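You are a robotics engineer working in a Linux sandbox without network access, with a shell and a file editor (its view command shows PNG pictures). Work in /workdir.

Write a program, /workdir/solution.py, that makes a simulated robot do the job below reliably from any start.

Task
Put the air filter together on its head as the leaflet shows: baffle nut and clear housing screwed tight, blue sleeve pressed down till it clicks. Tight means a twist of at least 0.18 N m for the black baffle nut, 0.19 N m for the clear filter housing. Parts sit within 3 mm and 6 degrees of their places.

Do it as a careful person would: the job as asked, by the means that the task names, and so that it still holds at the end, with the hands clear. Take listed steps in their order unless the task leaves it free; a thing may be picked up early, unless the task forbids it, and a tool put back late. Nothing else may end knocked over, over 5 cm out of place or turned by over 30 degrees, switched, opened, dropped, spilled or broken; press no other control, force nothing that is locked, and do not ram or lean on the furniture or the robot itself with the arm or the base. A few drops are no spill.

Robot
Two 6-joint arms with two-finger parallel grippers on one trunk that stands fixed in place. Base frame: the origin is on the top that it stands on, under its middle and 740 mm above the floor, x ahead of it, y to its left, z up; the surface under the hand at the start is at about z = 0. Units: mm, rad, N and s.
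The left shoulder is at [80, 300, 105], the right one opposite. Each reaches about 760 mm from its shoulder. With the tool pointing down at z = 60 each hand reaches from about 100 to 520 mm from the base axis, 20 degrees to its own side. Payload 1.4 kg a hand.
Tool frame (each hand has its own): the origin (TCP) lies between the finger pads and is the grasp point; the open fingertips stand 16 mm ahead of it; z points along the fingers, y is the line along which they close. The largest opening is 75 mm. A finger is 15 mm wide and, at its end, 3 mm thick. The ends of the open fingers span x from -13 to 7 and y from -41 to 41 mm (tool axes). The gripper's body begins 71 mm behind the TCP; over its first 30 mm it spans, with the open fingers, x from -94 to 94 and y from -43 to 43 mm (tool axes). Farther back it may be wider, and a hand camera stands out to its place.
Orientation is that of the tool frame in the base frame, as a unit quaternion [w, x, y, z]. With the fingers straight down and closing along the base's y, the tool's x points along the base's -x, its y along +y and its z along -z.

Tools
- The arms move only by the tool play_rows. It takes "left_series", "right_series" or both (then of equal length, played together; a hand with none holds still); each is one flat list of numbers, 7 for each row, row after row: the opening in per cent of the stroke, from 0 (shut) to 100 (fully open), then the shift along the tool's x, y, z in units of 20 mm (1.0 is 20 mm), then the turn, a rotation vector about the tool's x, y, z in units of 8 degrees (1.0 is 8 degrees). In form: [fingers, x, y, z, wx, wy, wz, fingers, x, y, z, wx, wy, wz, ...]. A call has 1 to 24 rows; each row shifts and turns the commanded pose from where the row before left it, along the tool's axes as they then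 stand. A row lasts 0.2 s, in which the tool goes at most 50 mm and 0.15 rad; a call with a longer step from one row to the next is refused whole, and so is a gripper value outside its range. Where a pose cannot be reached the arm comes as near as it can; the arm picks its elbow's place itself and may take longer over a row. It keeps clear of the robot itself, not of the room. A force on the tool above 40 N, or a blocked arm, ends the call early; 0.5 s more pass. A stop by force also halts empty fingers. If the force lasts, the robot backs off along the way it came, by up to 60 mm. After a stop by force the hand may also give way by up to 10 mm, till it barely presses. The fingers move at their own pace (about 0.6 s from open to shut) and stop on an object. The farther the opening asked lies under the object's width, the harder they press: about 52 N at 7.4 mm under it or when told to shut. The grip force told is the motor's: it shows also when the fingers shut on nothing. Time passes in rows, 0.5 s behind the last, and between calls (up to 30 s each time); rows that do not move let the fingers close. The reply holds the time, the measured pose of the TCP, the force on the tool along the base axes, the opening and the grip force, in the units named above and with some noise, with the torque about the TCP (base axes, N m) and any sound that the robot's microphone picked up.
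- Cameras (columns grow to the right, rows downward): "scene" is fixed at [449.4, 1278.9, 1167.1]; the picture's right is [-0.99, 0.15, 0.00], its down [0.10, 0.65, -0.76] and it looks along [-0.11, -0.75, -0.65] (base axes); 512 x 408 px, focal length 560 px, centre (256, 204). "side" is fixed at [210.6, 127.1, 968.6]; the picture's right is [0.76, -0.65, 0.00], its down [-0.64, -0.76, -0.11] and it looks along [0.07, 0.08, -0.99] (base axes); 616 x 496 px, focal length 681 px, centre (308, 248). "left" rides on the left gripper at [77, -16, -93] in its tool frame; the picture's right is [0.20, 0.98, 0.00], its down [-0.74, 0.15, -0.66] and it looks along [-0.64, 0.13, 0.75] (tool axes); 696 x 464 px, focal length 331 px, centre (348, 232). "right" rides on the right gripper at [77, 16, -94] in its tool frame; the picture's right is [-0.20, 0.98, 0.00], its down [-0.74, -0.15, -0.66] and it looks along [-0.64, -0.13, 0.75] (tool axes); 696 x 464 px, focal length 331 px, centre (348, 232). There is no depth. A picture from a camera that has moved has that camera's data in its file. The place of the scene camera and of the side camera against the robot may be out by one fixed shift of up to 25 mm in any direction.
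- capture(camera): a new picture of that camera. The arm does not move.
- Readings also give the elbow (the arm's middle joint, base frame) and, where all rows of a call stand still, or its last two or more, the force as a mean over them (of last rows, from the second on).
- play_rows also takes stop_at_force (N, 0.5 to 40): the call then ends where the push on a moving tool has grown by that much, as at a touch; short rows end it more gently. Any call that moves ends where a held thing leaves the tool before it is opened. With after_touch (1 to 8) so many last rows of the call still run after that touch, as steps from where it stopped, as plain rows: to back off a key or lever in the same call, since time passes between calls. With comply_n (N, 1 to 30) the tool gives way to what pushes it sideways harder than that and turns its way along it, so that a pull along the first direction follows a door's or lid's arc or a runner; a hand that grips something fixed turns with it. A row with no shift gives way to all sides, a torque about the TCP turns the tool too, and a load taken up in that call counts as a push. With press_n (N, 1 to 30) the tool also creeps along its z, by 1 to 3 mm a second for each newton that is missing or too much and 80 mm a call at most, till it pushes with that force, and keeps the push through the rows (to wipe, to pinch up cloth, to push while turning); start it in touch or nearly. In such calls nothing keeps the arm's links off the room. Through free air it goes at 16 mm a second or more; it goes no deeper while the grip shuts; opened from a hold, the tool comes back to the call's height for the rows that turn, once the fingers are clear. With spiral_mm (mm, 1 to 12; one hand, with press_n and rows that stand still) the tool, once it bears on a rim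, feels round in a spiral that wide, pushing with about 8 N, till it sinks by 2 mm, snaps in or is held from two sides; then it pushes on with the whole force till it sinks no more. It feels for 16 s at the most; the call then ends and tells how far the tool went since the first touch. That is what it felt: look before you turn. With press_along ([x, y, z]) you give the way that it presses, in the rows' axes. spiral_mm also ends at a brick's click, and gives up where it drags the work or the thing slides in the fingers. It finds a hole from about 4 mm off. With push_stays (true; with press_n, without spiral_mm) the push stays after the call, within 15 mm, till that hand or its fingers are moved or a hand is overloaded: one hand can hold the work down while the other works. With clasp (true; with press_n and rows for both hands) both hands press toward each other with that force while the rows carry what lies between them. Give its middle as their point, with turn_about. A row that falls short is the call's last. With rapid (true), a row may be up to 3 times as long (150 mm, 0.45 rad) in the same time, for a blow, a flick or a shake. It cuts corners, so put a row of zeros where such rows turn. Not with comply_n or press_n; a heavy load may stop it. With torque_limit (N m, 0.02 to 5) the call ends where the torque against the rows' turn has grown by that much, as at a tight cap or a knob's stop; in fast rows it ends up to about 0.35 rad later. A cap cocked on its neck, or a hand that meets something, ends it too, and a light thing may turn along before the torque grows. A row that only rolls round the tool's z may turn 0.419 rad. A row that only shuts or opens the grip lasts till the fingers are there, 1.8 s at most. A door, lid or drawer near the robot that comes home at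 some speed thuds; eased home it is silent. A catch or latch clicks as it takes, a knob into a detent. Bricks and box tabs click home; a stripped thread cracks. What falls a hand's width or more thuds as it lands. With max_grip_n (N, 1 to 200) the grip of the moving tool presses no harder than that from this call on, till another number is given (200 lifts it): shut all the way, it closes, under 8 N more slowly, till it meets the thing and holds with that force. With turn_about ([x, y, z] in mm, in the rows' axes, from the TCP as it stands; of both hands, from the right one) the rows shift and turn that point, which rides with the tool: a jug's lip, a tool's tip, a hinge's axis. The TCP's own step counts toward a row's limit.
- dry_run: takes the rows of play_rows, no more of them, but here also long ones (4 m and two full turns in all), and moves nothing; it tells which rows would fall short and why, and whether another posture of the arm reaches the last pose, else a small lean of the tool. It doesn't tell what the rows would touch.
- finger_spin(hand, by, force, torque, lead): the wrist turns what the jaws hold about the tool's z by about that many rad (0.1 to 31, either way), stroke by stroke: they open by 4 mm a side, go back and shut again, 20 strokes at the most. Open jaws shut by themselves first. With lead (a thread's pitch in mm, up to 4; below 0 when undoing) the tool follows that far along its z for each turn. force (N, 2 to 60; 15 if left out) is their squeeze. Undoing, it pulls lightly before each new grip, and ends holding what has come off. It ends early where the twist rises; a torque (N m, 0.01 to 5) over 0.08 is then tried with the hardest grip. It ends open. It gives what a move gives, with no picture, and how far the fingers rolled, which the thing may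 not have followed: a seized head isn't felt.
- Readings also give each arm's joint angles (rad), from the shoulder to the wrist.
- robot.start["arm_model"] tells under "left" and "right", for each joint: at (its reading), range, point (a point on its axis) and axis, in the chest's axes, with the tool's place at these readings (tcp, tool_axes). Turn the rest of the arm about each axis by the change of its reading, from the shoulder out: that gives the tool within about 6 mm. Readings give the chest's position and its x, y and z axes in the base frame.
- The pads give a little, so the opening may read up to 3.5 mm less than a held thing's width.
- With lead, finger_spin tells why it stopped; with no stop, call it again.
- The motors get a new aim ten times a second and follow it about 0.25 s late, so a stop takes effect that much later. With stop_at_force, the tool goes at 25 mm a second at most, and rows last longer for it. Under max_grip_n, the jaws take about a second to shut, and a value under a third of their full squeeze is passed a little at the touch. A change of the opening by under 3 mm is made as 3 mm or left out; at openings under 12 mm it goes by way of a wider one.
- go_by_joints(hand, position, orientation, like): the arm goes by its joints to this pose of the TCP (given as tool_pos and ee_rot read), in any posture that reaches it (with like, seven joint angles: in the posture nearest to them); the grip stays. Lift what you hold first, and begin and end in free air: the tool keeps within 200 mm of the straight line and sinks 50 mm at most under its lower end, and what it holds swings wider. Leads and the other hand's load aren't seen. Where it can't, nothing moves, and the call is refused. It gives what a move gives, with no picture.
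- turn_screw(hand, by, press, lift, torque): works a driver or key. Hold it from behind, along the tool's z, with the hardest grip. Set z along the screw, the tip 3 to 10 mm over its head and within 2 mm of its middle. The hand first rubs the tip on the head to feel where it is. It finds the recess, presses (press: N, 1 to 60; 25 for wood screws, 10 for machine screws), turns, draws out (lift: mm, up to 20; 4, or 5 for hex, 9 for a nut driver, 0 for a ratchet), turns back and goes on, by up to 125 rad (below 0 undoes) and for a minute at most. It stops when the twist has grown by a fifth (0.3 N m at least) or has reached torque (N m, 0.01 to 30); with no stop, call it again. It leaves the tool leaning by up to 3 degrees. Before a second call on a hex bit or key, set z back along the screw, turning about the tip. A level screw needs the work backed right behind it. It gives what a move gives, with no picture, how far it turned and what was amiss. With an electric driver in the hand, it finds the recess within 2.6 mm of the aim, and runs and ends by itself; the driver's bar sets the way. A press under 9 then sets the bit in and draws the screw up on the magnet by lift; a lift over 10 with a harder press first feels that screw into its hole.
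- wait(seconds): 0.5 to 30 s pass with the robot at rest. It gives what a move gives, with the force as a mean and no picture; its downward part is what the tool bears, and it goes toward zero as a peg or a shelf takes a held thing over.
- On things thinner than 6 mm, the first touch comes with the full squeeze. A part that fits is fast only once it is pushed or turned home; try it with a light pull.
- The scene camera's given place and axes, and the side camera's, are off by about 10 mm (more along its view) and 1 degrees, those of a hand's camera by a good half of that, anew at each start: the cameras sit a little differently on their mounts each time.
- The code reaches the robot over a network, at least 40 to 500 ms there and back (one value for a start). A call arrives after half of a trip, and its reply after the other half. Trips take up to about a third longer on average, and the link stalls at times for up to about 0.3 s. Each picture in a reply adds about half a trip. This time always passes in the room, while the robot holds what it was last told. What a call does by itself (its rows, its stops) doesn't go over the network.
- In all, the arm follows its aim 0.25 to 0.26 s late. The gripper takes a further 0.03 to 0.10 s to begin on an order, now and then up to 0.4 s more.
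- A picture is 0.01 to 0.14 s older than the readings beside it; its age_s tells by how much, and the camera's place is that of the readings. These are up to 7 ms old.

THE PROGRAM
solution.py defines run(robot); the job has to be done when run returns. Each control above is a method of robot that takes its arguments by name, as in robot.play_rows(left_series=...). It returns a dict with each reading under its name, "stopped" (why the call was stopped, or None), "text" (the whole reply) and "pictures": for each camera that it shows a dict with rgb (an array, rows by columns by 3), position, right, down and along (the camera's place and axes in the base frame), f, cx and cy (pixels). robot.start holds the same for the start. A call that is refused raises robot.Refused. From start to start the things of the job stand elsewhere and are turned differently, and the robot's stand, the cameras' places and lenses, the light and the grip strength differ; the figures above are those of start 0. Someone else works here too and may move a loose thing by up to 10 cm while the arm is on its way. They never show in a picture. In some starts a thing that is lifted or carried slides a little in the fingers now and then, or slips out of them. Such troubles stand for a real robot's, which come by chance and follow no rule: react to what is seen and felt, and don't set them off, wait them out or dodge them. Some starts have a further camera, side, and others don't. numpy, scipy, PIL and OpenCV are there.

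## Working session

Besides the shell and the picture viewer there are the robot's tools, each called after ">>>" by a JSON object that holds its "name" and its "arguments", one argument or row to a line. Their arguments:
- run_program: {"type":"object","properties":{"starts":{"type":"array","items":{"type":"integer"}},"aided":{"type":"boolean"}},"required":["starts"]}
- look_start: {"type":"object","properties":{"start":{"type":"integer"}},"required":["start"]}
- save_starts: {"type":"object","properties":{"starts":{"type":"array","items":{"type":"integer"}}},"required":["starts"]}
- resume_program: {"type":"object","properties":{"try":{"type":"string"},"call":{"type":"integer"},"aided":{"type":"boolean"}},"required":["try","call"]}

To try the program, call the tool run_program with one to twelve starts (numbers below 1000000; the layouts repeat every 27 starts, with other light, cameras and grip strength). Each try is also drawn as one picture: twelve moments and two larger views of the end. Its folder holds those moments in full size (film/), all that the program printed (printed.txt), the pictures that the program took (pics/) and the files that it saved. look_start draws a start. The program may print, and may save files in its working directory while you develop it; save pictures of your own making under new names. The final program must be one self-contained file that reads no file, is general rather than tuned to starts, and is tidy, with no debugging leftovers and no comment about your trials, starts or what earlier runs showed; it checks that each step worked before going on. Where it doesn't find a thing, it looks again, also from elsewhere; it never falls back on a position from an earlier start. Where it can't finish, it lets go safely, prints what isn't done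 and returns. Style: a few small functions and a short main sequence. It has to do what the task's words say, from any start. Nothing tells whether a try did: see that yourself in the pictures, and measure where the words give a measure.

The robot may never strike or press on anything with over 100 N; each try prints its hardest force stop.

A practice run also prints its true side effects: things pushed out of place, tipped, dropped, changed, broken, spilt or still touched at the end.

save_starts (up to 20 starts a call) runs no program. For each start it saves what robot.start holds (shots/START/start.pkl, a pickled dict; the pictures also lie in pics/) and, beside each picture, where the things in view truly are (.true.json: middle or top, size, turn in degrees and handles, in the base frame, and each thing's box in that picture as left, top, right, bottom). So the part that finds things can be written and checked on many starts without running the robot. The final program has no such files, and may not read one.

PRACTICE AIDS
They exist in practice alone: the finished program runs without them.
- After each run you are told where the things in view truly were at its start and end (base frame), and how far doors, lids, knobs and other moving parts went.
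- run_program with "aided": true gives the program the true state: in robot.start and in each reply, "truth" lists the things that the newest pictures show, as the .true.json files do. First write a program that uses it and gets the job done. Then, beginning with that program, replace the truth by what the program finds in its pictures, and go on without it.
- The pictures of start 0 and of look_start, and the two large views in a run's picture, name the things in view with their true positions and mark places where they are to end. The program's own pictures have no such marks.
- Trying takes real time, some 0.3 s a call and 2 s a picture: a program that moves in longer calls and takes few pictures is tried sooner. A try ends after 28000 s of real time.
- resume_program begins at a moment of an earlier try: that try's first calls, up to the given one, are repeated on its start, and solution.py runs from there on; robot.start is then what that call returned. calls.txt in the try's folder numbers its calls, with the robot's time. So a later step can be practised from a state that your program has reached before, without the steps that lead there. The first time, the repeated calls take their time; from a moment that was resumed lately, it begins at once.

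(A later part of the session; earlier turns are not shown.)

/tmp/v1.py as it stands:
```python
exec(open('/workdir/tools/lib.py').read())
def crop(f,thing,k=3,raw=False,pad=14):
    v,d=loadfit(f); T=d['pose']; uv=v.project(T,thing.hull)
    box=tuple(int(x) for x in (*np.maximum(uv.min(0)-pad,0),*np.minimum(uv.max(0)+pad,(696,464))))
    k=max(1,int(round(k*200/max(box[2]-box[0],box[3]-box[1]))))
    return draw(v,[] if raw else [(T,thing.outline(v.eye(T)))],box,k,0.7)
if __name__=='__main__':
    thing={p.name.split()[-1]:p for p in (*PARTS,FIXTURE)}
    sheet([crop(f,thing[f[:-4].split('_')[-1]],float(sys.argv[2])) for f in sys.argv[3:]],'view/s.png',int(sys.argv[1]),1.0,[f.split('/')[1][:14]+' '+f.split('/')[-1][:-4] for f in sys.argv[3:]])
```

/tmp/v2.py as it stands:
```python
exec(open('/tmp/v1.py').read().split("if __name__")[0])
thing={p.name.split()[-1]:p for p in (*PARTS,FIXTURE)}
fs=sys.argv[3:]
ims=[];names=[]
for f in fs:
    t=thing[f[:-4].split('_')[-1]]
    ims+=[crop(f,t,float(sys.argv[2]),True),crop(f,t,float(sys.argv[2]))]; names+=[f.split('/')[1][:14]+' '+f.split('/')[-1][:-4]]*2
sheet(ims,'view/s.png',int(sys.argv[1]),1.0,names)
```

```bash
cd /workdir; W=170 tools/lg runs/029_start273 "^travel" | grep -v "^ m head" | head -130
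```

```text
runs/029_start273
travel left [0.27 -0.07 1.64 1.19 1.37 0.32] 2 short 0
#86 t=144 l p3 [330. 179.5 193.] F -3.2 1.2 -0.4 M 0.08 0.05 -0.05 op 0.0 43.1 
INSPECT baffle nut 0.22 [0.26 0.22 105.21 -0.25 -0.05 0.]
INSPECT baffle nut 0.32 [-1.07 6.19 103.11 0.12 -0.24 0.]
travel left [0.27 -0.28 1.88 1.4 1.57 0.44] 2 short 0
#88 t=147 l p4 [240.2 227.4 168.8] F 2.1 0.0 2.6 M -0.01 0.01 -0.06 op 0.0 43.8 
 sight baffle nut 0.56 [275.56 264.26 18.39] -1.0
travel left [-0.1 -0.14 1.76 1.36 1.51 0.45] 2 short 0
#90 t=149 l p4 [289.6 296.3 170.9] F 0.9 -0.4 0.1 M 0.05 0.06 0.08 op 0.0 43.3 
 sight baffle nut 0.62 [275.79 264.7 9.62] 1.0
 m nut share 0.44 [2.56 1.58 0.1 0.01 -0.03 0.] chi 0
 at baffle nut [278.18 266.25 6.]
travel left [0.06 -0.46 2.21 1.13 1.5 0.32] 2 short 0
#92 t=151 l p3 [234.2 264.7 115.] F 1.9 -0.8 1.7 M 0.03 0.01 0.07 op 0.0 43.1 
 side 1.0 0.56 1.31
 side -1.0 0.72 1.65
 m nut share 0.74 [-0.26 0.04 -0.39 -0.04 0.08 0.] chi 0
 at baffle nut [276.07 264.83 6.]
PLAN baffle nut -12.1 tilt -135 [[0.87 -0.49 0.]
 [392.74 555.58 15.7]]
#94 t=154 l p1 max_grip_n=60 [233.7 264.1 114.4] F -2.0 -0.2 -1.5 M 0.0 0.0 0.03 op 49.8 0.1 
travel left [0.92 -0.68 2.54 1.05 2.33 1.25] 2 short 0
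#95 t=156 l p7 [213.3 236.4 77.8] F 1.0 -2.2 1.8 M 0.04 0.09 -0.05 op 49.8 0.2 
 confirm 0.72 [277.22 265.18 11.92]
 m nut share 0.65 [2.55 -1.55 1.08 -0.09 -0.26 0.05] chi 1
 at baffle nut [280.46 266.76 6.]
#97 t=158 l p5 [256.4 255.2 37.5] F -0.2 -2.9 1.0 M 0.06 0.0 0.06 op 49.8 0.1 
#98 t=159 l p1 [255.2 255.5 37.2] F 1.4 -3.1 0.0 M -0.01 -0.04 0.03 op 49.8 0.0 
 m nut share 0.64 [-2.13 -0.66 0.93 0.04 -0.31 0.05] chi 1
#100 t=160 l p2 [265.1 261.8 22.2] F -2.0 -0.8 2.1 M 0.07 0.0 0.04 op 49.8 0.1 
#101 t=161 l p1 [266.2 261.9 20.9] F 0.9 -2.7 1.0 M 0.02 0.01 0.06 op 49.8 0.1 
#102 t=162 l p1 [267.4 261.6 22.8] F -0.8 0.5 -2.5 M 0.02 0.01 0.01 op 49.8 0.0 
 m nut share 0.65 [-0.36 -0.27 0.53 0.05 -0.15 0.03] chi 0
#104 t=163 l p1 [273.1 263.8 18.7] F -0.7 -1.7 1.6 M 0.04 0.03 0.07 op 49.8 0.1 
#105 t=164 l p1 [272. 263.4 16.7] F -3.4 0.8 5.5 M 0.05 0.08 0.12 op 49.8 0.1 
#106 t=166 l p1 max_grip_n=45 [272.2 263.2 16.8] F -0.6 1.0 3.2 M 0.01 0.07 -0.08 op 30.8 44.0 
#107 t=167 l p1 [272. 264.2 25.7] F -0.1 0.1 -2.4 M 0.03 -0.07 0.01 op 30.8 44.2 
#108 t=168 l p4 [215.9 238.5 75.8] F 0.7 1.5 -3.2 M -0.04 -0.01 -0.05 op 30.8 43.9 
 m nut share 0.76 [-0.48 0.24 0.59 -0.06 -0.25 -0.] chi 0
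 m nut share 0.74 [-0.88 0.27 0.66 -0.03 -0.33 -0.] chi 0
travel left [-1.03 0.52 1.69 0.9 0.78 1.61] 4 short 0
#110 t=174 l p23 [384.9 559.1 76.9] F -1.3 -4.7 0.0 M 0.06 0.06 -0.04 op 30.8 43.6 
 m nut share 0.60 [0.09 -0.03 0.16 -0.02 0.28 0.] chi 1
 m nut share 0.54 [-4.03 -0.02 1.24 -0.07 -1.8 0.] chi 1
#112 t=176 l p3 [388.4 559.1 37.3] F -0.4 0.1 1.7 M 0.0 0.03 -0.01 op 30.8 43.9 
#113 t=178 l p8 press_n=2 [388.4 559.1 32.2] F -2.0 0.3 4.3 M 0.37 0.48 0.12 op 30.8 44.5 
#114 t=179 l p1 max_grip_n=60 [388. 559.4 32.6] F 0.1 0.5 0.1 M -0.01 -0.03 -0.03 op 49.8 0.0 
way out [28.91 29.31 27.44] [10.35 10.72 9.27]
#115 t=181 l p5 [389.6 560.4 109.8] F -0.7 -0.4 -2.2 M 0.06 -0.02 0.02 op 49.8 0.0 
PLAN baffle nut -5.1 tilt 65 
#116 t=182 l p1 max_grip_n=60 [389.7 560.5 109.9] F -0.2 0.6 -1.8 M 0.02 0.0 0.0 op 49.8 0.1 
travel left [-0.23 0.71 1.15 1.36 2.16 -0.62] 4 short 0
#117 t=188 l p24 [369.9 483.6 120.] F -6.5 -2.4 -2.7 M -0.02 -0.08 0.01 op 49.8 0.0 
#118 t=189 l p5 [418.1 497.9 98.1] F -6.7 -1.4 -1.6 M -0.04 -0.01 0.06 op 49.8 0.0 
 confirm 0.69 [395.1 565.78 20.96]
 m nut share 0.47 [-0.19 2.6 1.04 -0.64 0.13 -0.03] chi 0
 at baffle nut [402.14 565.04 15.7]
TROUBLE baffle nut it stands elsewhere
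PLAN baffle nut -5.5 tilt 65 
#120 t=190 l p1 max_grip_n=60 [418.6 497.7 97.9] F -5.4 -0.7 -1.1 M -0.02 0.01 0.03 op 49.8 0.0 
travel left [-0.25 0.76 1.08 1.38 2.16 -0.64] 2 short 0
#121 t=191 l p1 [423.8 511.9 98.1] F -8.6 -2.3 -2.1 M -0.02 -0.04 0.03 op 49.8 0.0 
 confirm 0.72 [395.58 571.48 19.5]
 m nut share 0.49 [0.65 0.98 1.12 0.26 0.05 -0.11] chi 0
 at baffle nut [401.49 569.62 15.7]
#123 t=194 l p5 [410.4 546.1 49.2] F 4.9 -0.1 1.0 M -0.04 0.02 0.05 op 49.8 0.1 
 m nut share 0.56 [-1.17 0.68 0.74 -0.38 -0.02 0.2] chi 1
#125 t=195 l p2 [408.6 557.7 34.6] F 0.3 -0.7 0.8 M -0.04 0.02 0.03 op 49.8 0.1 
 m nut share 0.55 [-0.75 -0.1 -0.33 0.04 0.22 0.02] chi 1
#127 t=196 l p1 [407.8 559.5 29.4] F 7.6 -1.7 6.9 M -0.31 0.0 0.09 op 49.5 0.0 
#128 t=197 l p1 [407.4 559.9 28.9] F 8.1 -5.1 10.0 M -0.35 0.0 0.18 op 49.5 0.0 
#129 t=198 l p1 [407.3 560.3 28.3] F 5.5 -7.3 10.2 M -0.34 0.02 0.16 op 49.5 0.0 
#130 t=199 l p1 max_grip_n=45 [404.7 564.1 25.9] F 4.4 -0.7 3.1 M -0.09 0.01 0.03 op 30.0 43.1 
#131 t=200 l p1 [405.3 565.1 30.7] F -1.0 -1.6 -1.0 M 0.12 0.01 -0.01 op 30.0 43.0 
#132 t=202 l p4 [421.6 519.3 97.7] F -3.8 0.0 -2.2 M 0.02 -0.04 -0.07 op 30.0 42.7 
 m nut share 0.69 [0.26 0.2 -1.69 0.12 0.45 0.] chi 2
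 m nut share 0.71 [0.21 0.19 -1.71 0.12 0.46 -0.] chi 0
travel left [0.42 -0.59 2.57 0.04 1.52 -0.02] 4 short 0
#134 t=205 l p16 [412.7 245.7 165.6] F 0.9 0.0 -0.7 M 0.02 -0.03 -0.01 op 2.0 0.1 stopped in row 12 (left hand): the held thing left the tool; the commanded pose is now t
TROUBLE baffle nut it slipped out of the fingers
travel left [0.4 -0.18 1.76 1.1 1.43 -0.36] 2 short 0
#135 t=207 l p5 [323.9 180.9 189.4] F -3.1 1.4 -2.7 M 0.0 -0.06 0.04 op 0.0 42.5 
 NOW black baffle nut [205.0, 408.0, 15.0] tilt 90
INSPECT baffle nut 0.21 [-0.4 0.04 117.57 -1.12 -0.16 0.]
INSPECT baffle nut 0.27 [-8.38 -4.21 114.38 3.67 2.93 0.]
travel left [0.19 0.05 1.59 1.32 1.57 -0.33] 2 short 0
#137 t=209 l p4 [340.7 258.9 165.6] F -4.4 1.1 -2.7 M -0.03 -0.06 0.0 op 0.0 42.9 
 sight baffle nut 0.00 1.0
travel left [-0.06 -0.08 1.7 1.42 1.54 -0.26] 2 short 0
#139 t=211 l p3 [289.8 322. 171.7] F 3.5 0.2 1.6 M 0.04 -0.03 -0.05 op 0.0 43.2 
 sight baffle nut 0.00 1.0
travel left [0.12 0.06 1.65 1.37 1.16 -0.02] 2 short 0
#141 t=213 l p4 [303.2 206.1 165.5] F -3.9 0.6 -2.2 M 0.07 -0.01 0.01 op 0.0 43.1 
 sight baffle nut 0.00 1.0
travel left [-0.32 0.42 1.23 1.27 1.15 0.47] 2 short 0
#143 t=216 l p8 [451.5 340.8 163.4] F 2.6 1.0 2.0 M 0.04 0.08 -0.04 op 0.0 43.1 
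 sight baffle nut 0.00 1.0
travel left [-0.01 0.55 1.09 1.3 1.05 0.74] 2 short 0
#145 t=218 l p5 [477.9 194.2 165.7] F -1.8 -0.3 -0.9 M 0.04 -0.03 -0.03 op 0.0 43.0 
 sight baffle nut 0.00 1.0
travel left [-0.73 0.18 1.43 1.42 1.42 0.63] 2 short 0
#147 t=221 l p10 [321.3 462.2 175.] F 2.6 3.6 2.0 M -0.03 -0.05 -0.04 op 0.0 43.1 
 sight baffle nut 0.56 [195.64 408.37 5.41] 0.0
travel left [0.65 -0.71 2.14 1.43 1.39 1.19] 2 short 0
#149 t=225 l p12 [120.2 165.5 174.6] F 1.1 0.5 1.6 M -0.05 -0.02 -0.07 op 0.0 43.6 
 sight baffle nut 0.27 [138.86 444.08 18.2] 0.0
travel left [-0.4 0.06 1.81 0.68 1.6 1.75] 2 short 0
#151 t=230 l p15 [467.3 431.2 154.7] F 0.0 0.4 1.1 M -0.05 0.03 -0.1 op 0.0 43.2 
 sight baffle nut 0.53 [204.32 405.19 22.02] 0.0
 m nut share 0.52 [0.12 -2.31 2.81 -0.95 -0.15 0.03] chi 0
 at baffle nut [204.35 408.51 15.7]
PLAN baffle nut -7.0 tilt 77 [[-0.92 0.39 0.]
 [363.89 540.75 15.7]]
#153 t=232 l p1 max_grip_n=60 [468.3 432.7 155.3] F -0.7 0.5 0.7 M 0.0 -0.04 0.0 op 49.8 0.1 
travel left [-0.52 0.11 1.83 1.43 1.62 -0.2] 2 short 0
#154 t=236 l p18 [230.9 415.3 111.4] F 1.3 -0.4 0.1 M -0.02 -0.06 0.06 op 49.8 0.0 
 confirm 0.55 [198.03 406.45 22.21]
 m nut share 0.48 [-0.45 0.49 2.47 -0.22 -0. 0.] chi 0
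 at baffle nut [205.22 409.33 15.7]
#156 t=238 l p4 [214.8 412.4 59.4] F 0.7 -0.3 1.5 M -0.04 0.01 0.07 op 49.8 0.1 
#157 t=239 l p1 [215.5 413.3 56.1] F -1.6 -2.6 0.3 M -0.04 0.02 0.03 op 49.8 0.2 
#158 t=240 l p1 [216.3 413.6 57.1] F 1.7 1.1 -1.3 M 0.0 0.02 0.01 op 49.8 0.1 
 m nut share 0.45 [-1.04 -0.75 -0.43 0.12 0.14 -0.07] chi 1
#160 t=242 l p2 [213.3 412.2 39.1] F 0.2 -0.3 2.1 M 0.0 0.04 0.02 op 49.8 0.0 
#161 t=242 l p1 [213.3 411.5 37.6] F -1.2 -0.2 1.3 M -0.04 0.04 0.0 op 49.8 0.1 
 m nut share 0.57 [-0.98 -0.9 -0.43 0.16 0.32 -0.13] chi 2
#163 t=244 l p1 [212.2 411. 30.1] F -0.3 0.5 0.9 M 0.0 0.04 0.02 op 49.8 0.1 
#164 t=245 l p1 max_grip_n=45 [211.8 410.6 29.4] F 0.5 0.3 0.4 M 0.0 -0.01 -0.04 op 30.8 44.0 
#165 t=246 l p1 [212.4 410.5 37.6] F 0.4 0.4 -2.7 M 0.0 -0.02 -0.04 op 30.8 43.8 
```

```bash
cd /workdir; W=150 tools/lg runs/029_start273 "^#165" | grep -v "^ m head\|^travel\|way out" | awk '/sight baffle nut 0.00/{next} {print}' | head -75; grep -n "NOW\|TROUBLE\|PLAN\|   at \|side" runs/029_start273/log.txt | tail -42 | cut -c1-120
```

```text
runs/029_start273
#165 t=246 l p1 [212.4 410.5 37.6] F 0.4 0.4 -2.7 M 0.0 -0.02 -0.04 op 30.8 43.8 
#166 t=248 l p4 [229.2 417.3 114.] F -4.7 -1.0 -2.3 M 0.02 -0.03 -0.08 op 30.8 43.9 
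 m nut share 0.65 [-0.68 0.11 -0.9 0.04 2.22 0.] chi 3
 m nut share 0.63 [-1.93 0.06 -1.39 0.05 2.11 -0.] chi 0
#168 t=253 l p22 [351.6 543.9 79.1] F 0.7 2.4 0.5 M 0.0 0.1 -0.03 op 30.8 44.1 
 m nut share 0.52 [-0.22 0.02 -0.12 0.07 0.13 0.] chi 0
 m nut share 0.52 [-0.39 -0.01 -0.11 0.06 0.91 -0.] chi 0
#170 t=255 l p3 [353.7 545.9 40.8] F 1.2 1.7 0.0 M 0.03 0.08 -0.02 op 30.8 44.2 
#171 t=257 l p8 press_n=2 [354.2 546.2 33.4] F -0.2 -0.1 2.0 M -0.01 0.06 -0.07 op 30.8 44.3 
#172 t=258 l p1 max_grip_n=60 [354.6 545.3 32.7] F -0.4 -0.1 -0.1 M 0.0 -0.04 -0.05 op 49.8 0.0 
#173 t=260 l p4 [341.1 552.1 109.2] F 0.9 0.5 -1.8 M 0.07 0.01 0.0 op 49.8 0.0 
PLAN baffle nut -3.9 tilt 55 
#174 t=261 l p1 max_grip_n=60 [341.2 551.8 109.6] F 1.4 1.4 -1.1 M 0.03 -0.02 0.02 op 49.8 0.1 
#175 t=262 l p4 [303.8 566.4 97.6] F 0.3 -0.5 2.0 M -0.02 0.08 0.03 op 49.8 0.0 
 confirm 0.46 [366.42 541.36 18.05]
TROUBLE baffle nut it is no longer in its place
#177 t=265 l p11 [350.4 233. 153.8] F 2.4 3.7 1.5 M 0.0 0.01 0.02 op 49.8 0.1 
INSPECT baffle nut 0.25 [-0.13 0.08 124.23 0.14 -0.44 0.]
INSPECT baffle nut 0.34 [3.49 -0.69 103. -7.35 -2.45 0.]
#179 t=269 l p11 [200.9 474.3 175.9] F 1.3 1.4 -1.1 M 0.02 -0.04 0.0 op 49.8 0.0 
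 sight baffle nut 0.26 [-135.2 264.01 17.32] 0.0
#181 t=272 l p6 [323.5 364. 174.4] F -1.6 -1.7 -1.3 M 0.06 0.08 0.05 op 49.8 0.1 
 sight baffle nut 0.30 [-41.07 271.96 15.95] 0.0
#183 t=274 l p4 [313.4 469.9 176.7] F 1.9 1.5 1.1 M -0.08 -0.01 0.01 op 49.8 0.1 
 sight baffle nut 0.22 [364.22 536.03 14.57] 0.0
#185 t=278 l p12 [140.9 167.8 176.1] F -1.0 -0.8 0.0 M 0.03 -0.05 0.02 op 49.8 0.0 
 sight baffle nut 0.25 [33.53 326.52 7.67] -1.0
#187 t=281 l p5 [280.5 158.2 167.2] F -1.6 -0.4 -1.1 M 0.01 0.04 -0.04 op 49.8 0.0 
 sight baffle nut 0.17 [58.49 329.83 7.36] -1.0
#189 t=284 l p7 [437.5 290.6 155.4] F -2.1 -0.7 -0.4 M -0.03 0.08 -0.03 op 49.8 0.0 
#191 t=287 l p5 [458.1 440.4 157.2] F -3.5 -2.3 -1.7 M -0.02 0.04 -0.03 op 49.8 0.1 
#193 t=290 l p8 [453.1 188.3 157.6] F 1.9 1.4 -0.1 M 0.05 -0.06 0.06 op 49.8 0.1 
#195 t=293 l p11 [220.5 58.7 143.9] F -0.3 -0.2 2.5 M 0.07 0.03 0.02 op 49.8 0.0 
 sight baffle nut 0.08 [23.78 -44.3 10.78] 0.0
#197 t=296 l p5 [316.7 39.8 159.7] F 2.3 -2.2 -0.3 M -0.03 0.07 0.01 op 49.8 0.1 
#199 t=298 l p6 [460.3 31.2 156.5] F -0.4 -0.7 0.0 M 0.01 0.09 -0.07 op 49.8 0.0 
#201 t=302 l p9 [215.4 -128. 149.4] F -3.7 3.1 -1.6 M -0.01 -0.13 0.04 op 49.8 0.1 
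 sight baffle nut 0.10 [47.27 -213.02 17.68] 0.0
#203 t=304 l p4 [325.3 -111.7 145.6] F -4.7 2.8 -1.7 M 0.0 0.04 0.05 op 49.8 0.1 
 sight baffle nut 0.12 [481.83 -126.43 5.75] -1.0
TROUBLE baffle nut it is nowhere to be seen
#205 t=307 l p9 [323.4 159.7 191.7] F 2.4 -1.4 1.7 M -0.04 -0.05 0.07 op 49.8 0.0 
INSPECT baffle nut 0.25 [-0.14 -0.66 111.68 0.05 -0.29 -0.]
INSPECT baffle nut 0.32 [-5.59 -1.13 102.97 -1.62 3.09 0.01]
#207 t=311 l p11 [200. 434.7 167.6] F 1.2 0.7 2.2 M 0.03 0.01 0.01 op 49.8 0.0 
 sight baffle nut 0.20 [-99.01 308.87 16.16] 0.0
#209 t=314 l p7 [299.1 312.4 174.8] F -1.8 -1.5 -2.1 M -0.01 0.06 0.06 op 49.8 0.0 
 sight baffle nut 0.19 [80.66 291.53 12.6] -1.0
#211 t=317 l p4 [319.5 434.4 168.7] F -3.0 -3.2 -2.3 M -0.06 0.02 0.04 op 49.8 0.2 
 sight baffle nut 0.16 [364.76 540.57 17.49] 0.0
#213 t=321 l p11 [135.3 165.9 174.9] F 1.7 1.0 2.0 M -0.07 -0.06 -0.07 op 49.8 0.1 
 sight baffle nut 0.25 [82.27 410.65 19.46] 0.0
#215 t=324 l p5 [278.4 170.8 163.3] F -1.0 -0.6 0.2 M 0.06 0.04 -0.01 op 49.8 0.0 
#217 t=326 l p7 [438.4 297.9 155.8] F -2.5 -1.1 -0.9 M -0.03 0.01 -0.07 op 49.8 0.1 
#219 t=329 l p5 [441.3 469.4 157.3] F -1.5 -0.5 1.3 M 0.01 0.07 0.02 op 49.8 0.1 
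#221 t=332 l p8 [452.8 207.2 150.4] F 5.0 0.3 -0.1 M 0.03 0.08 -0.03 op 49.8 0.1 
#223 t=335 l p10 [235.4 52.3 143.3] F -0.4 0.4 2.1 M 0.15 0.09 0.04 op 49.8 0.1 
 sight baffle nut 0.38 [-148.83 168.86 17.24] 0.0
#225 t=337 l p5 [326.8 41.8 163.9] F -0.1 -0.8 1.2 M 0.03 0.09 -0.02 op 49.8 0.1 
#227 t=340 l p5 [449.6 15.3 153.6] F 1.2 -0.7 2.5 M 0.01 0.06 -0.05 op 49.8 0.0 
#229 t=343 l p9 [192.8 -111.9 140.9] F 2.2 -1.3 -0.4 M 0.05 -0.01 -0.01 op 49.8 0.1 
 sight baffle nut 0.12 [33.59 -213.03 20.22] 0.0
#231 t=345 l p4 [290.8 -127.8 146.3] F -3.6 3.8 -1.0 M 0.0 0.02 -0.02 op 49.8 0.1 
 sight baffle nut 0.15 [445.07 -99.36 14.08] 0.0
TROUBLE baffle nut it is nowhere to be seen
#233 t=348 l p9 [324.8 154.1 194.8] F -2.8 2.3 -2.3 M -0.07 -0.02 -0.02 op 49.8 0.1 
INSPECT baffle nut 0.23 [-0.04 -0.05 103.7 -0.21 -0.18 0.]
INSPECT baffle nut 0.32 [-5.99 -3.09 105.41 -4.41 -3.31 0.]
#235 t=352 l p12 [204.7 456.8 175.9] F 0.6 -1.3 -2.1 M 0.08 -0.01 0.0 op 49.8 0.1 
 sight baffle nut 0.21 [68.97 389.59 13.26] 0.0
#237 t=355 l p6 [317.8 341.9 177.6] F -0.8 0.5 2.0 M 0.05 0.08 0.04 op 49.8 0.1 
 sight baffle nut 0.30 [-6.66 259.47 18.84] 0.0
#239 t=358 l p5 [313.3 489.1 177.1] F -1.3 -4.1 -2.6 M -0.06 -0.02 0.03 op 49.8 0.1 
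 sight baffle nut 0.38 [367.41 543.18 6.04] 0.0
13:   at baffle nut [278.18 266.25   6.  ]
16:  side 1.0 0.56 1.31
17:  side -1.0 0.72 1.65
19:   at baffle nut [276.07 264.83   6.  ]
20:PLAN baffle nut -12.1 tilt -135 [[  0.87  -0.49   0.  ]
27:   at baffle nut [280.46 266.76   6.  ]
51:PLAN baffle nut -5.1 tilt 65 
58:   at baffle nut [402.14 565.04  15.7 ]
59:TROUBLE baffle nut it stands elsewhere
60:PLAN baffle nut -5.5 tilt 65 
66:   at baffle nut [401.49 569.62  15.7 ]
81:TROUBLE baffle nut it slipped out of the fingers
84:    NOW black baffle nut [205.0, 408.0, 15.0] tilt 90
113:   at baffle nut [204.35 408.51  15.7 ]
114:PLAN baffle nut -7.0 tilt 77 [[ -0.92   0.39   0.  ]
121:   at baffle nut [205.22 409.33  15.7 ]
144:PLAN baffle nut -3.9 tilt 55 
149:TROUBLE baffle nut it is no longer in its place
194:TROUBLE baffle nut it is nowhere to be seen
239:TROUBLE baffle nut it is nowhere to be seen
284:TROUBLE baffle nut it is nowhere to be seen
329:TROUBLE baffle nut it is nowhere to be seen
374:TROUBLE baffle nut it is nowhere to be seen
419:TROUBLE baffle nut it is nowhere to be seen
464:TROUBLE baffle nut it is nowhere to be seen
510:   at baffle nut [359.94 544.52  15.7 ]
511:PLAN baffle nut -6.5 tilt 55 
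517:   at baffle nut [360.62 543.74  15.7 ]
568:    NOW black baffle nut [359.0, 158.0, 119.0] tilt 180
594:    NOW black baffle nut [359.0, 158.0, 118.0] tilt 180
602:    NOW black baffle nut [358.0, 158.0, 117.0] tilt 180
604:    NOW black baffle nut [359.0, 158.0, 117.0] tilt 180
611:    NOW black baffle nut [358.0, 158.0, 117.0] tilt 180
614:    NOW black baffle nut [359.0, 158.0, 117.0] tilt 180
620:    NOW black baffle nut [358.0, 158.0, 116.0] tilt 180
622:    NOW black baffle nut [359.0, 158.0, 116.0] tilt 180
628:    NOW black baffle nut [359.0, 158.0, 115.0] tilt 180
642:    NOW black baffle nut [359.0, 158.0, 114.0] tilt 180
```

```bash
cd /workdir; D=runs/029_start273/fits; ls $D | grep "nut.pkl" | tr '\n' ' ' | cut -c1-1500; python3 /tmp/v2.py 6 1.2 $D/119_sight_nut.pkl $D/124_0*_nut.pkl $D/126_0*_nut.pkl $D/148_sight_nut.pkl $D/152_sight_nut.pkl $D/155_sight_nut.pkl $D/159_0*_nut.pkl $D/162_0*_nut.pkl $D/176_sight_nut.pkl $D/184_sight_nut.pkl $D/212_sight_nut.pkl $D/240_sight_nut.pkl
```

```text
087_001_nut.pkl 087_002_nut.pkl 089_sight_nut.pkl 091_003_nut.pkl 091_sight_nut.pkl 093_004_nut.pkl 093_005_nut.pkl 093_006_nut.pkl 096_007_nut.pkl 096_sight_nut.pkl 099_008_nut.pkl 103_009_nut.pkl 109_010_nut.pkl 109_011_nut.pkl 111_012_nut.pkl 111_013_nut.pkl 119_014_nut.pkl 119_sight_nut.pkl 122_015_nut.pkl 122_sight_nut.pkl 124_016_nut.pkl 126_017_nut.pkl 133_018_nut.pkl 133_019_nut.pkl 136_021_nut.pkl 136_022_nut.pkl 138_sight_nut.pkl 140_sight_nut.pkl 142_sight_nut.pkl 144_sight_nut.pkl 146_sight_nut.pkl 148_sight_nut.pkl 150_sight_nut.pkl 152_023_nut.pkl 152_sight_nut.pkl 155_024_nut.pkl 155_sight_nut.pkl 159_025_nut.pkl 162_026_nut.pkl 167_027_nut.pkl 167_028_nut.pkl 169_029_nut.pkl 169_030_nut.pkl 176_sight_nut.pkl 178_032_nut.pkl 178_033_nut.pkl 180_sight_nut.pkl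 182_sight_nut.pkl 184_sight_nut.pkl 186_sight_nut.pkl 188_sight_nut.pkl 190_sight_nut.pkl 192_sight_nut.pkl 194_sight_nut.pkl 196_sight_nut.pkl 198_sight_nut.pkl 200_sight_nut.pkl 202_sight_nut.pkl 204_sight_nut.pkl 206_035_nut.pkl 206_036_nut.pkl 208_sight_nut.pkl 210_sight_nut.pkl 212_sight_nut.pkl 214_sight_nut.pkl 216_sight_nut.pkl 218_sight_nut.pkl 220_sight_nut.pkl 222_sight_nut.pkl 224_sight_nut.pkl 226_sight_nut.pkl 228_sight_nut.pkl 230_sight_nut.pkl 232_sight_nut.pkl 234_038_nut.pkl 234_039_nut.pkl 236_sight_nut.pkl 238_sight_nut.pkl 240_sight_nut.pkl 242_sight_nut.pkl 244_sight_nut.pkl 246_sight_nut.pkl 248_sight_nut.pkl 250_sight_nut.pkl 252_sight_nut.pkl 254_sight_nut.pkl 256_sight_nut.pkl 258_
```

View /workdir/view/s.png

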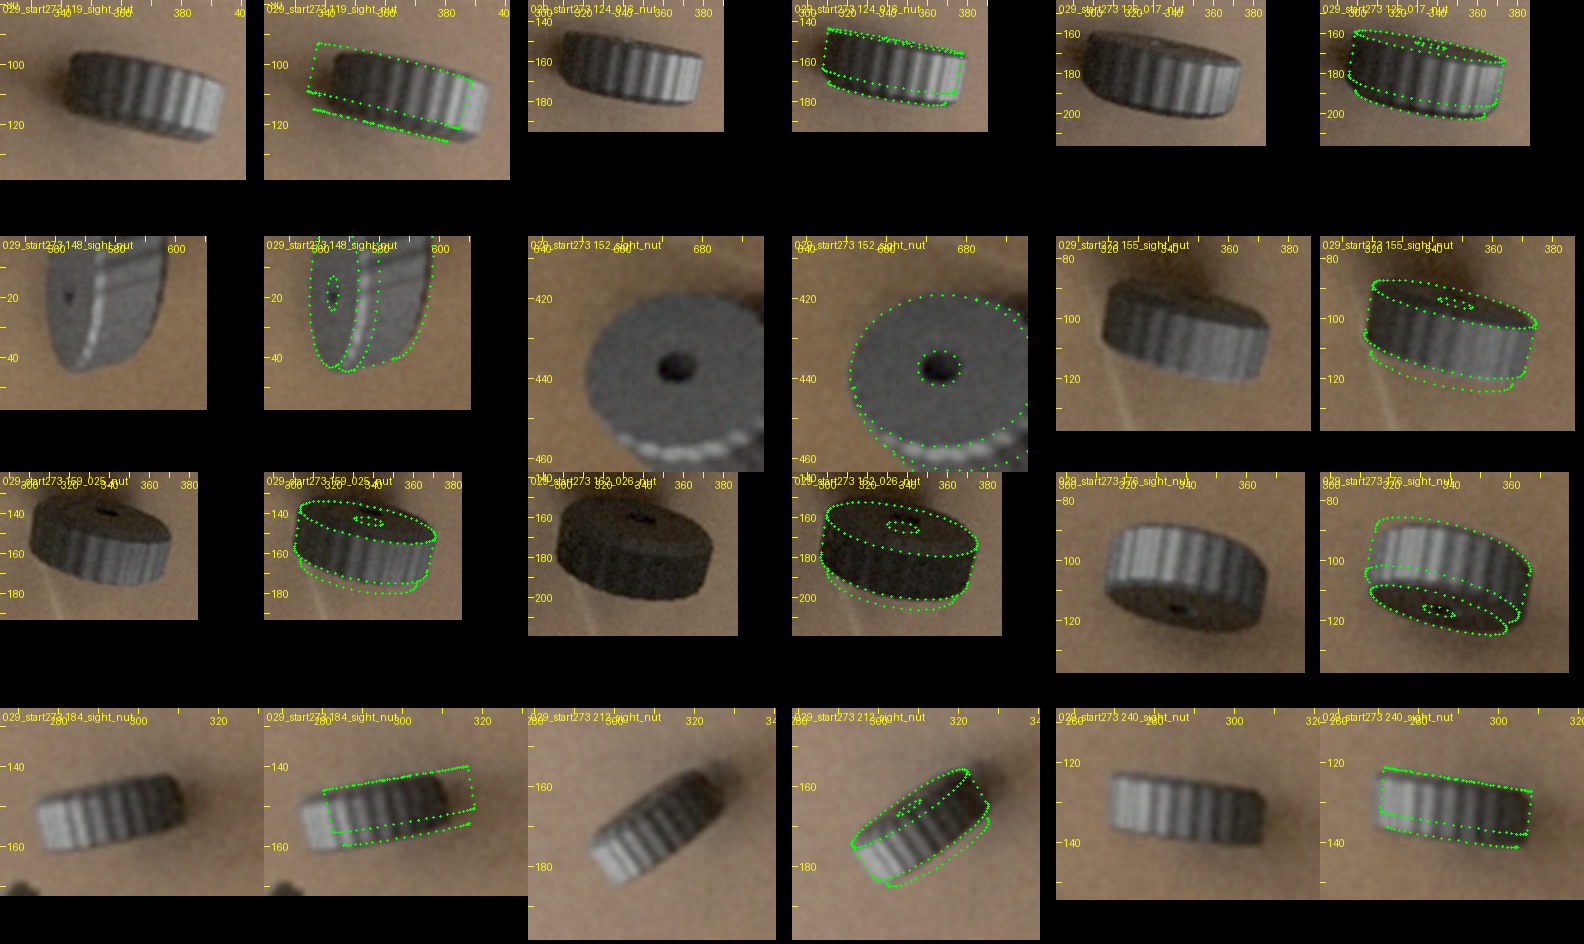

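```bash
cd /workdir; for f in runs/0[12]?_start*/log.txt; do grep -B2 "TROUBLE.*slipped" $f | grep "^#" | sed -E 's/ +/ /g' | cut -c1-60,100-200 | sed "s|^|${f:5:12} |" ; done | tail -40; ls -d runs/0[12]?_start* | wc -l; grep -c SLID runs/02?_*/log.txt | grep -v ":0" | wc -l
```

```text
020_start228 #65 t=90 l play_r1 [188.3 -41.8 35.8] F -0.5 -0.2 -2.4 M -0.
020_start228 #66 t=91 l play_r4 [179.7 -24.4 111.4] F 0.4 -0.5 -2.8 M -0. 4 (left hand): the held thing left the tool; the commanded pose is now the measured one {'stopped in
021_start228 #201 t=373 l play_r1 [321.2 51.4 34.8] F -0.3 1.3 -2.3 M -0.
021_start228 #202 t=375 l play_r4 [279.2 26.3 100.7] F -0.4 -0.3 0.0 M 0. 4 (left hand): the held thing left the tool; the commanded pose is now the measured one {'stopped in
022_start228 #216 t=391 l play_r1 [443.5 322.7 37.8] F -3.1 0.8 -1.5 M 0.
022_start228 #217 t=394 l play_r4 [434.4 299. 111.6] F 1.9 0.0 0.6 M 0.03(left hand): the held thing left the tool; the commanded pose is now the measured one {'stopped in ro
023_start228 #230 t=400 l play_r22 [376.3 386.4 153.1] F 1.1 0.6 0.9 M 0.6 (left hand): the held thing left the tool; the commanded pose is now the measured one {'heard': 'th
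028_start272 #38 t=71 l play_r1 [237.7 200.1 26.8] F 0.9 -0.2 -3.0 M -0.0
028_start272 #39 t=72 l play_r4 [230.9 204.4 93.4] F 0.1 -0.2 -0.3 M -0.0(left hand): the held thing left the tool; the commanded pose is now the measured one {'stopped in ro
028_start273 #99 t=143 l play_r9 [302.1 244.7 162.7] F 0.1 0.4 -2.3 M 0.0 (left hand): the held thing left the tool; the commanded pose is now the measured one {'heard': 'thu
029_start273 #134 t=205 l play_r16 [412.7 245.7 165.6] F 0.9 0.0 -0.7 M 0ow 12 (left hand): the held thing left the tool; the commanded pose is now the measured one {'heard':
71
22
```

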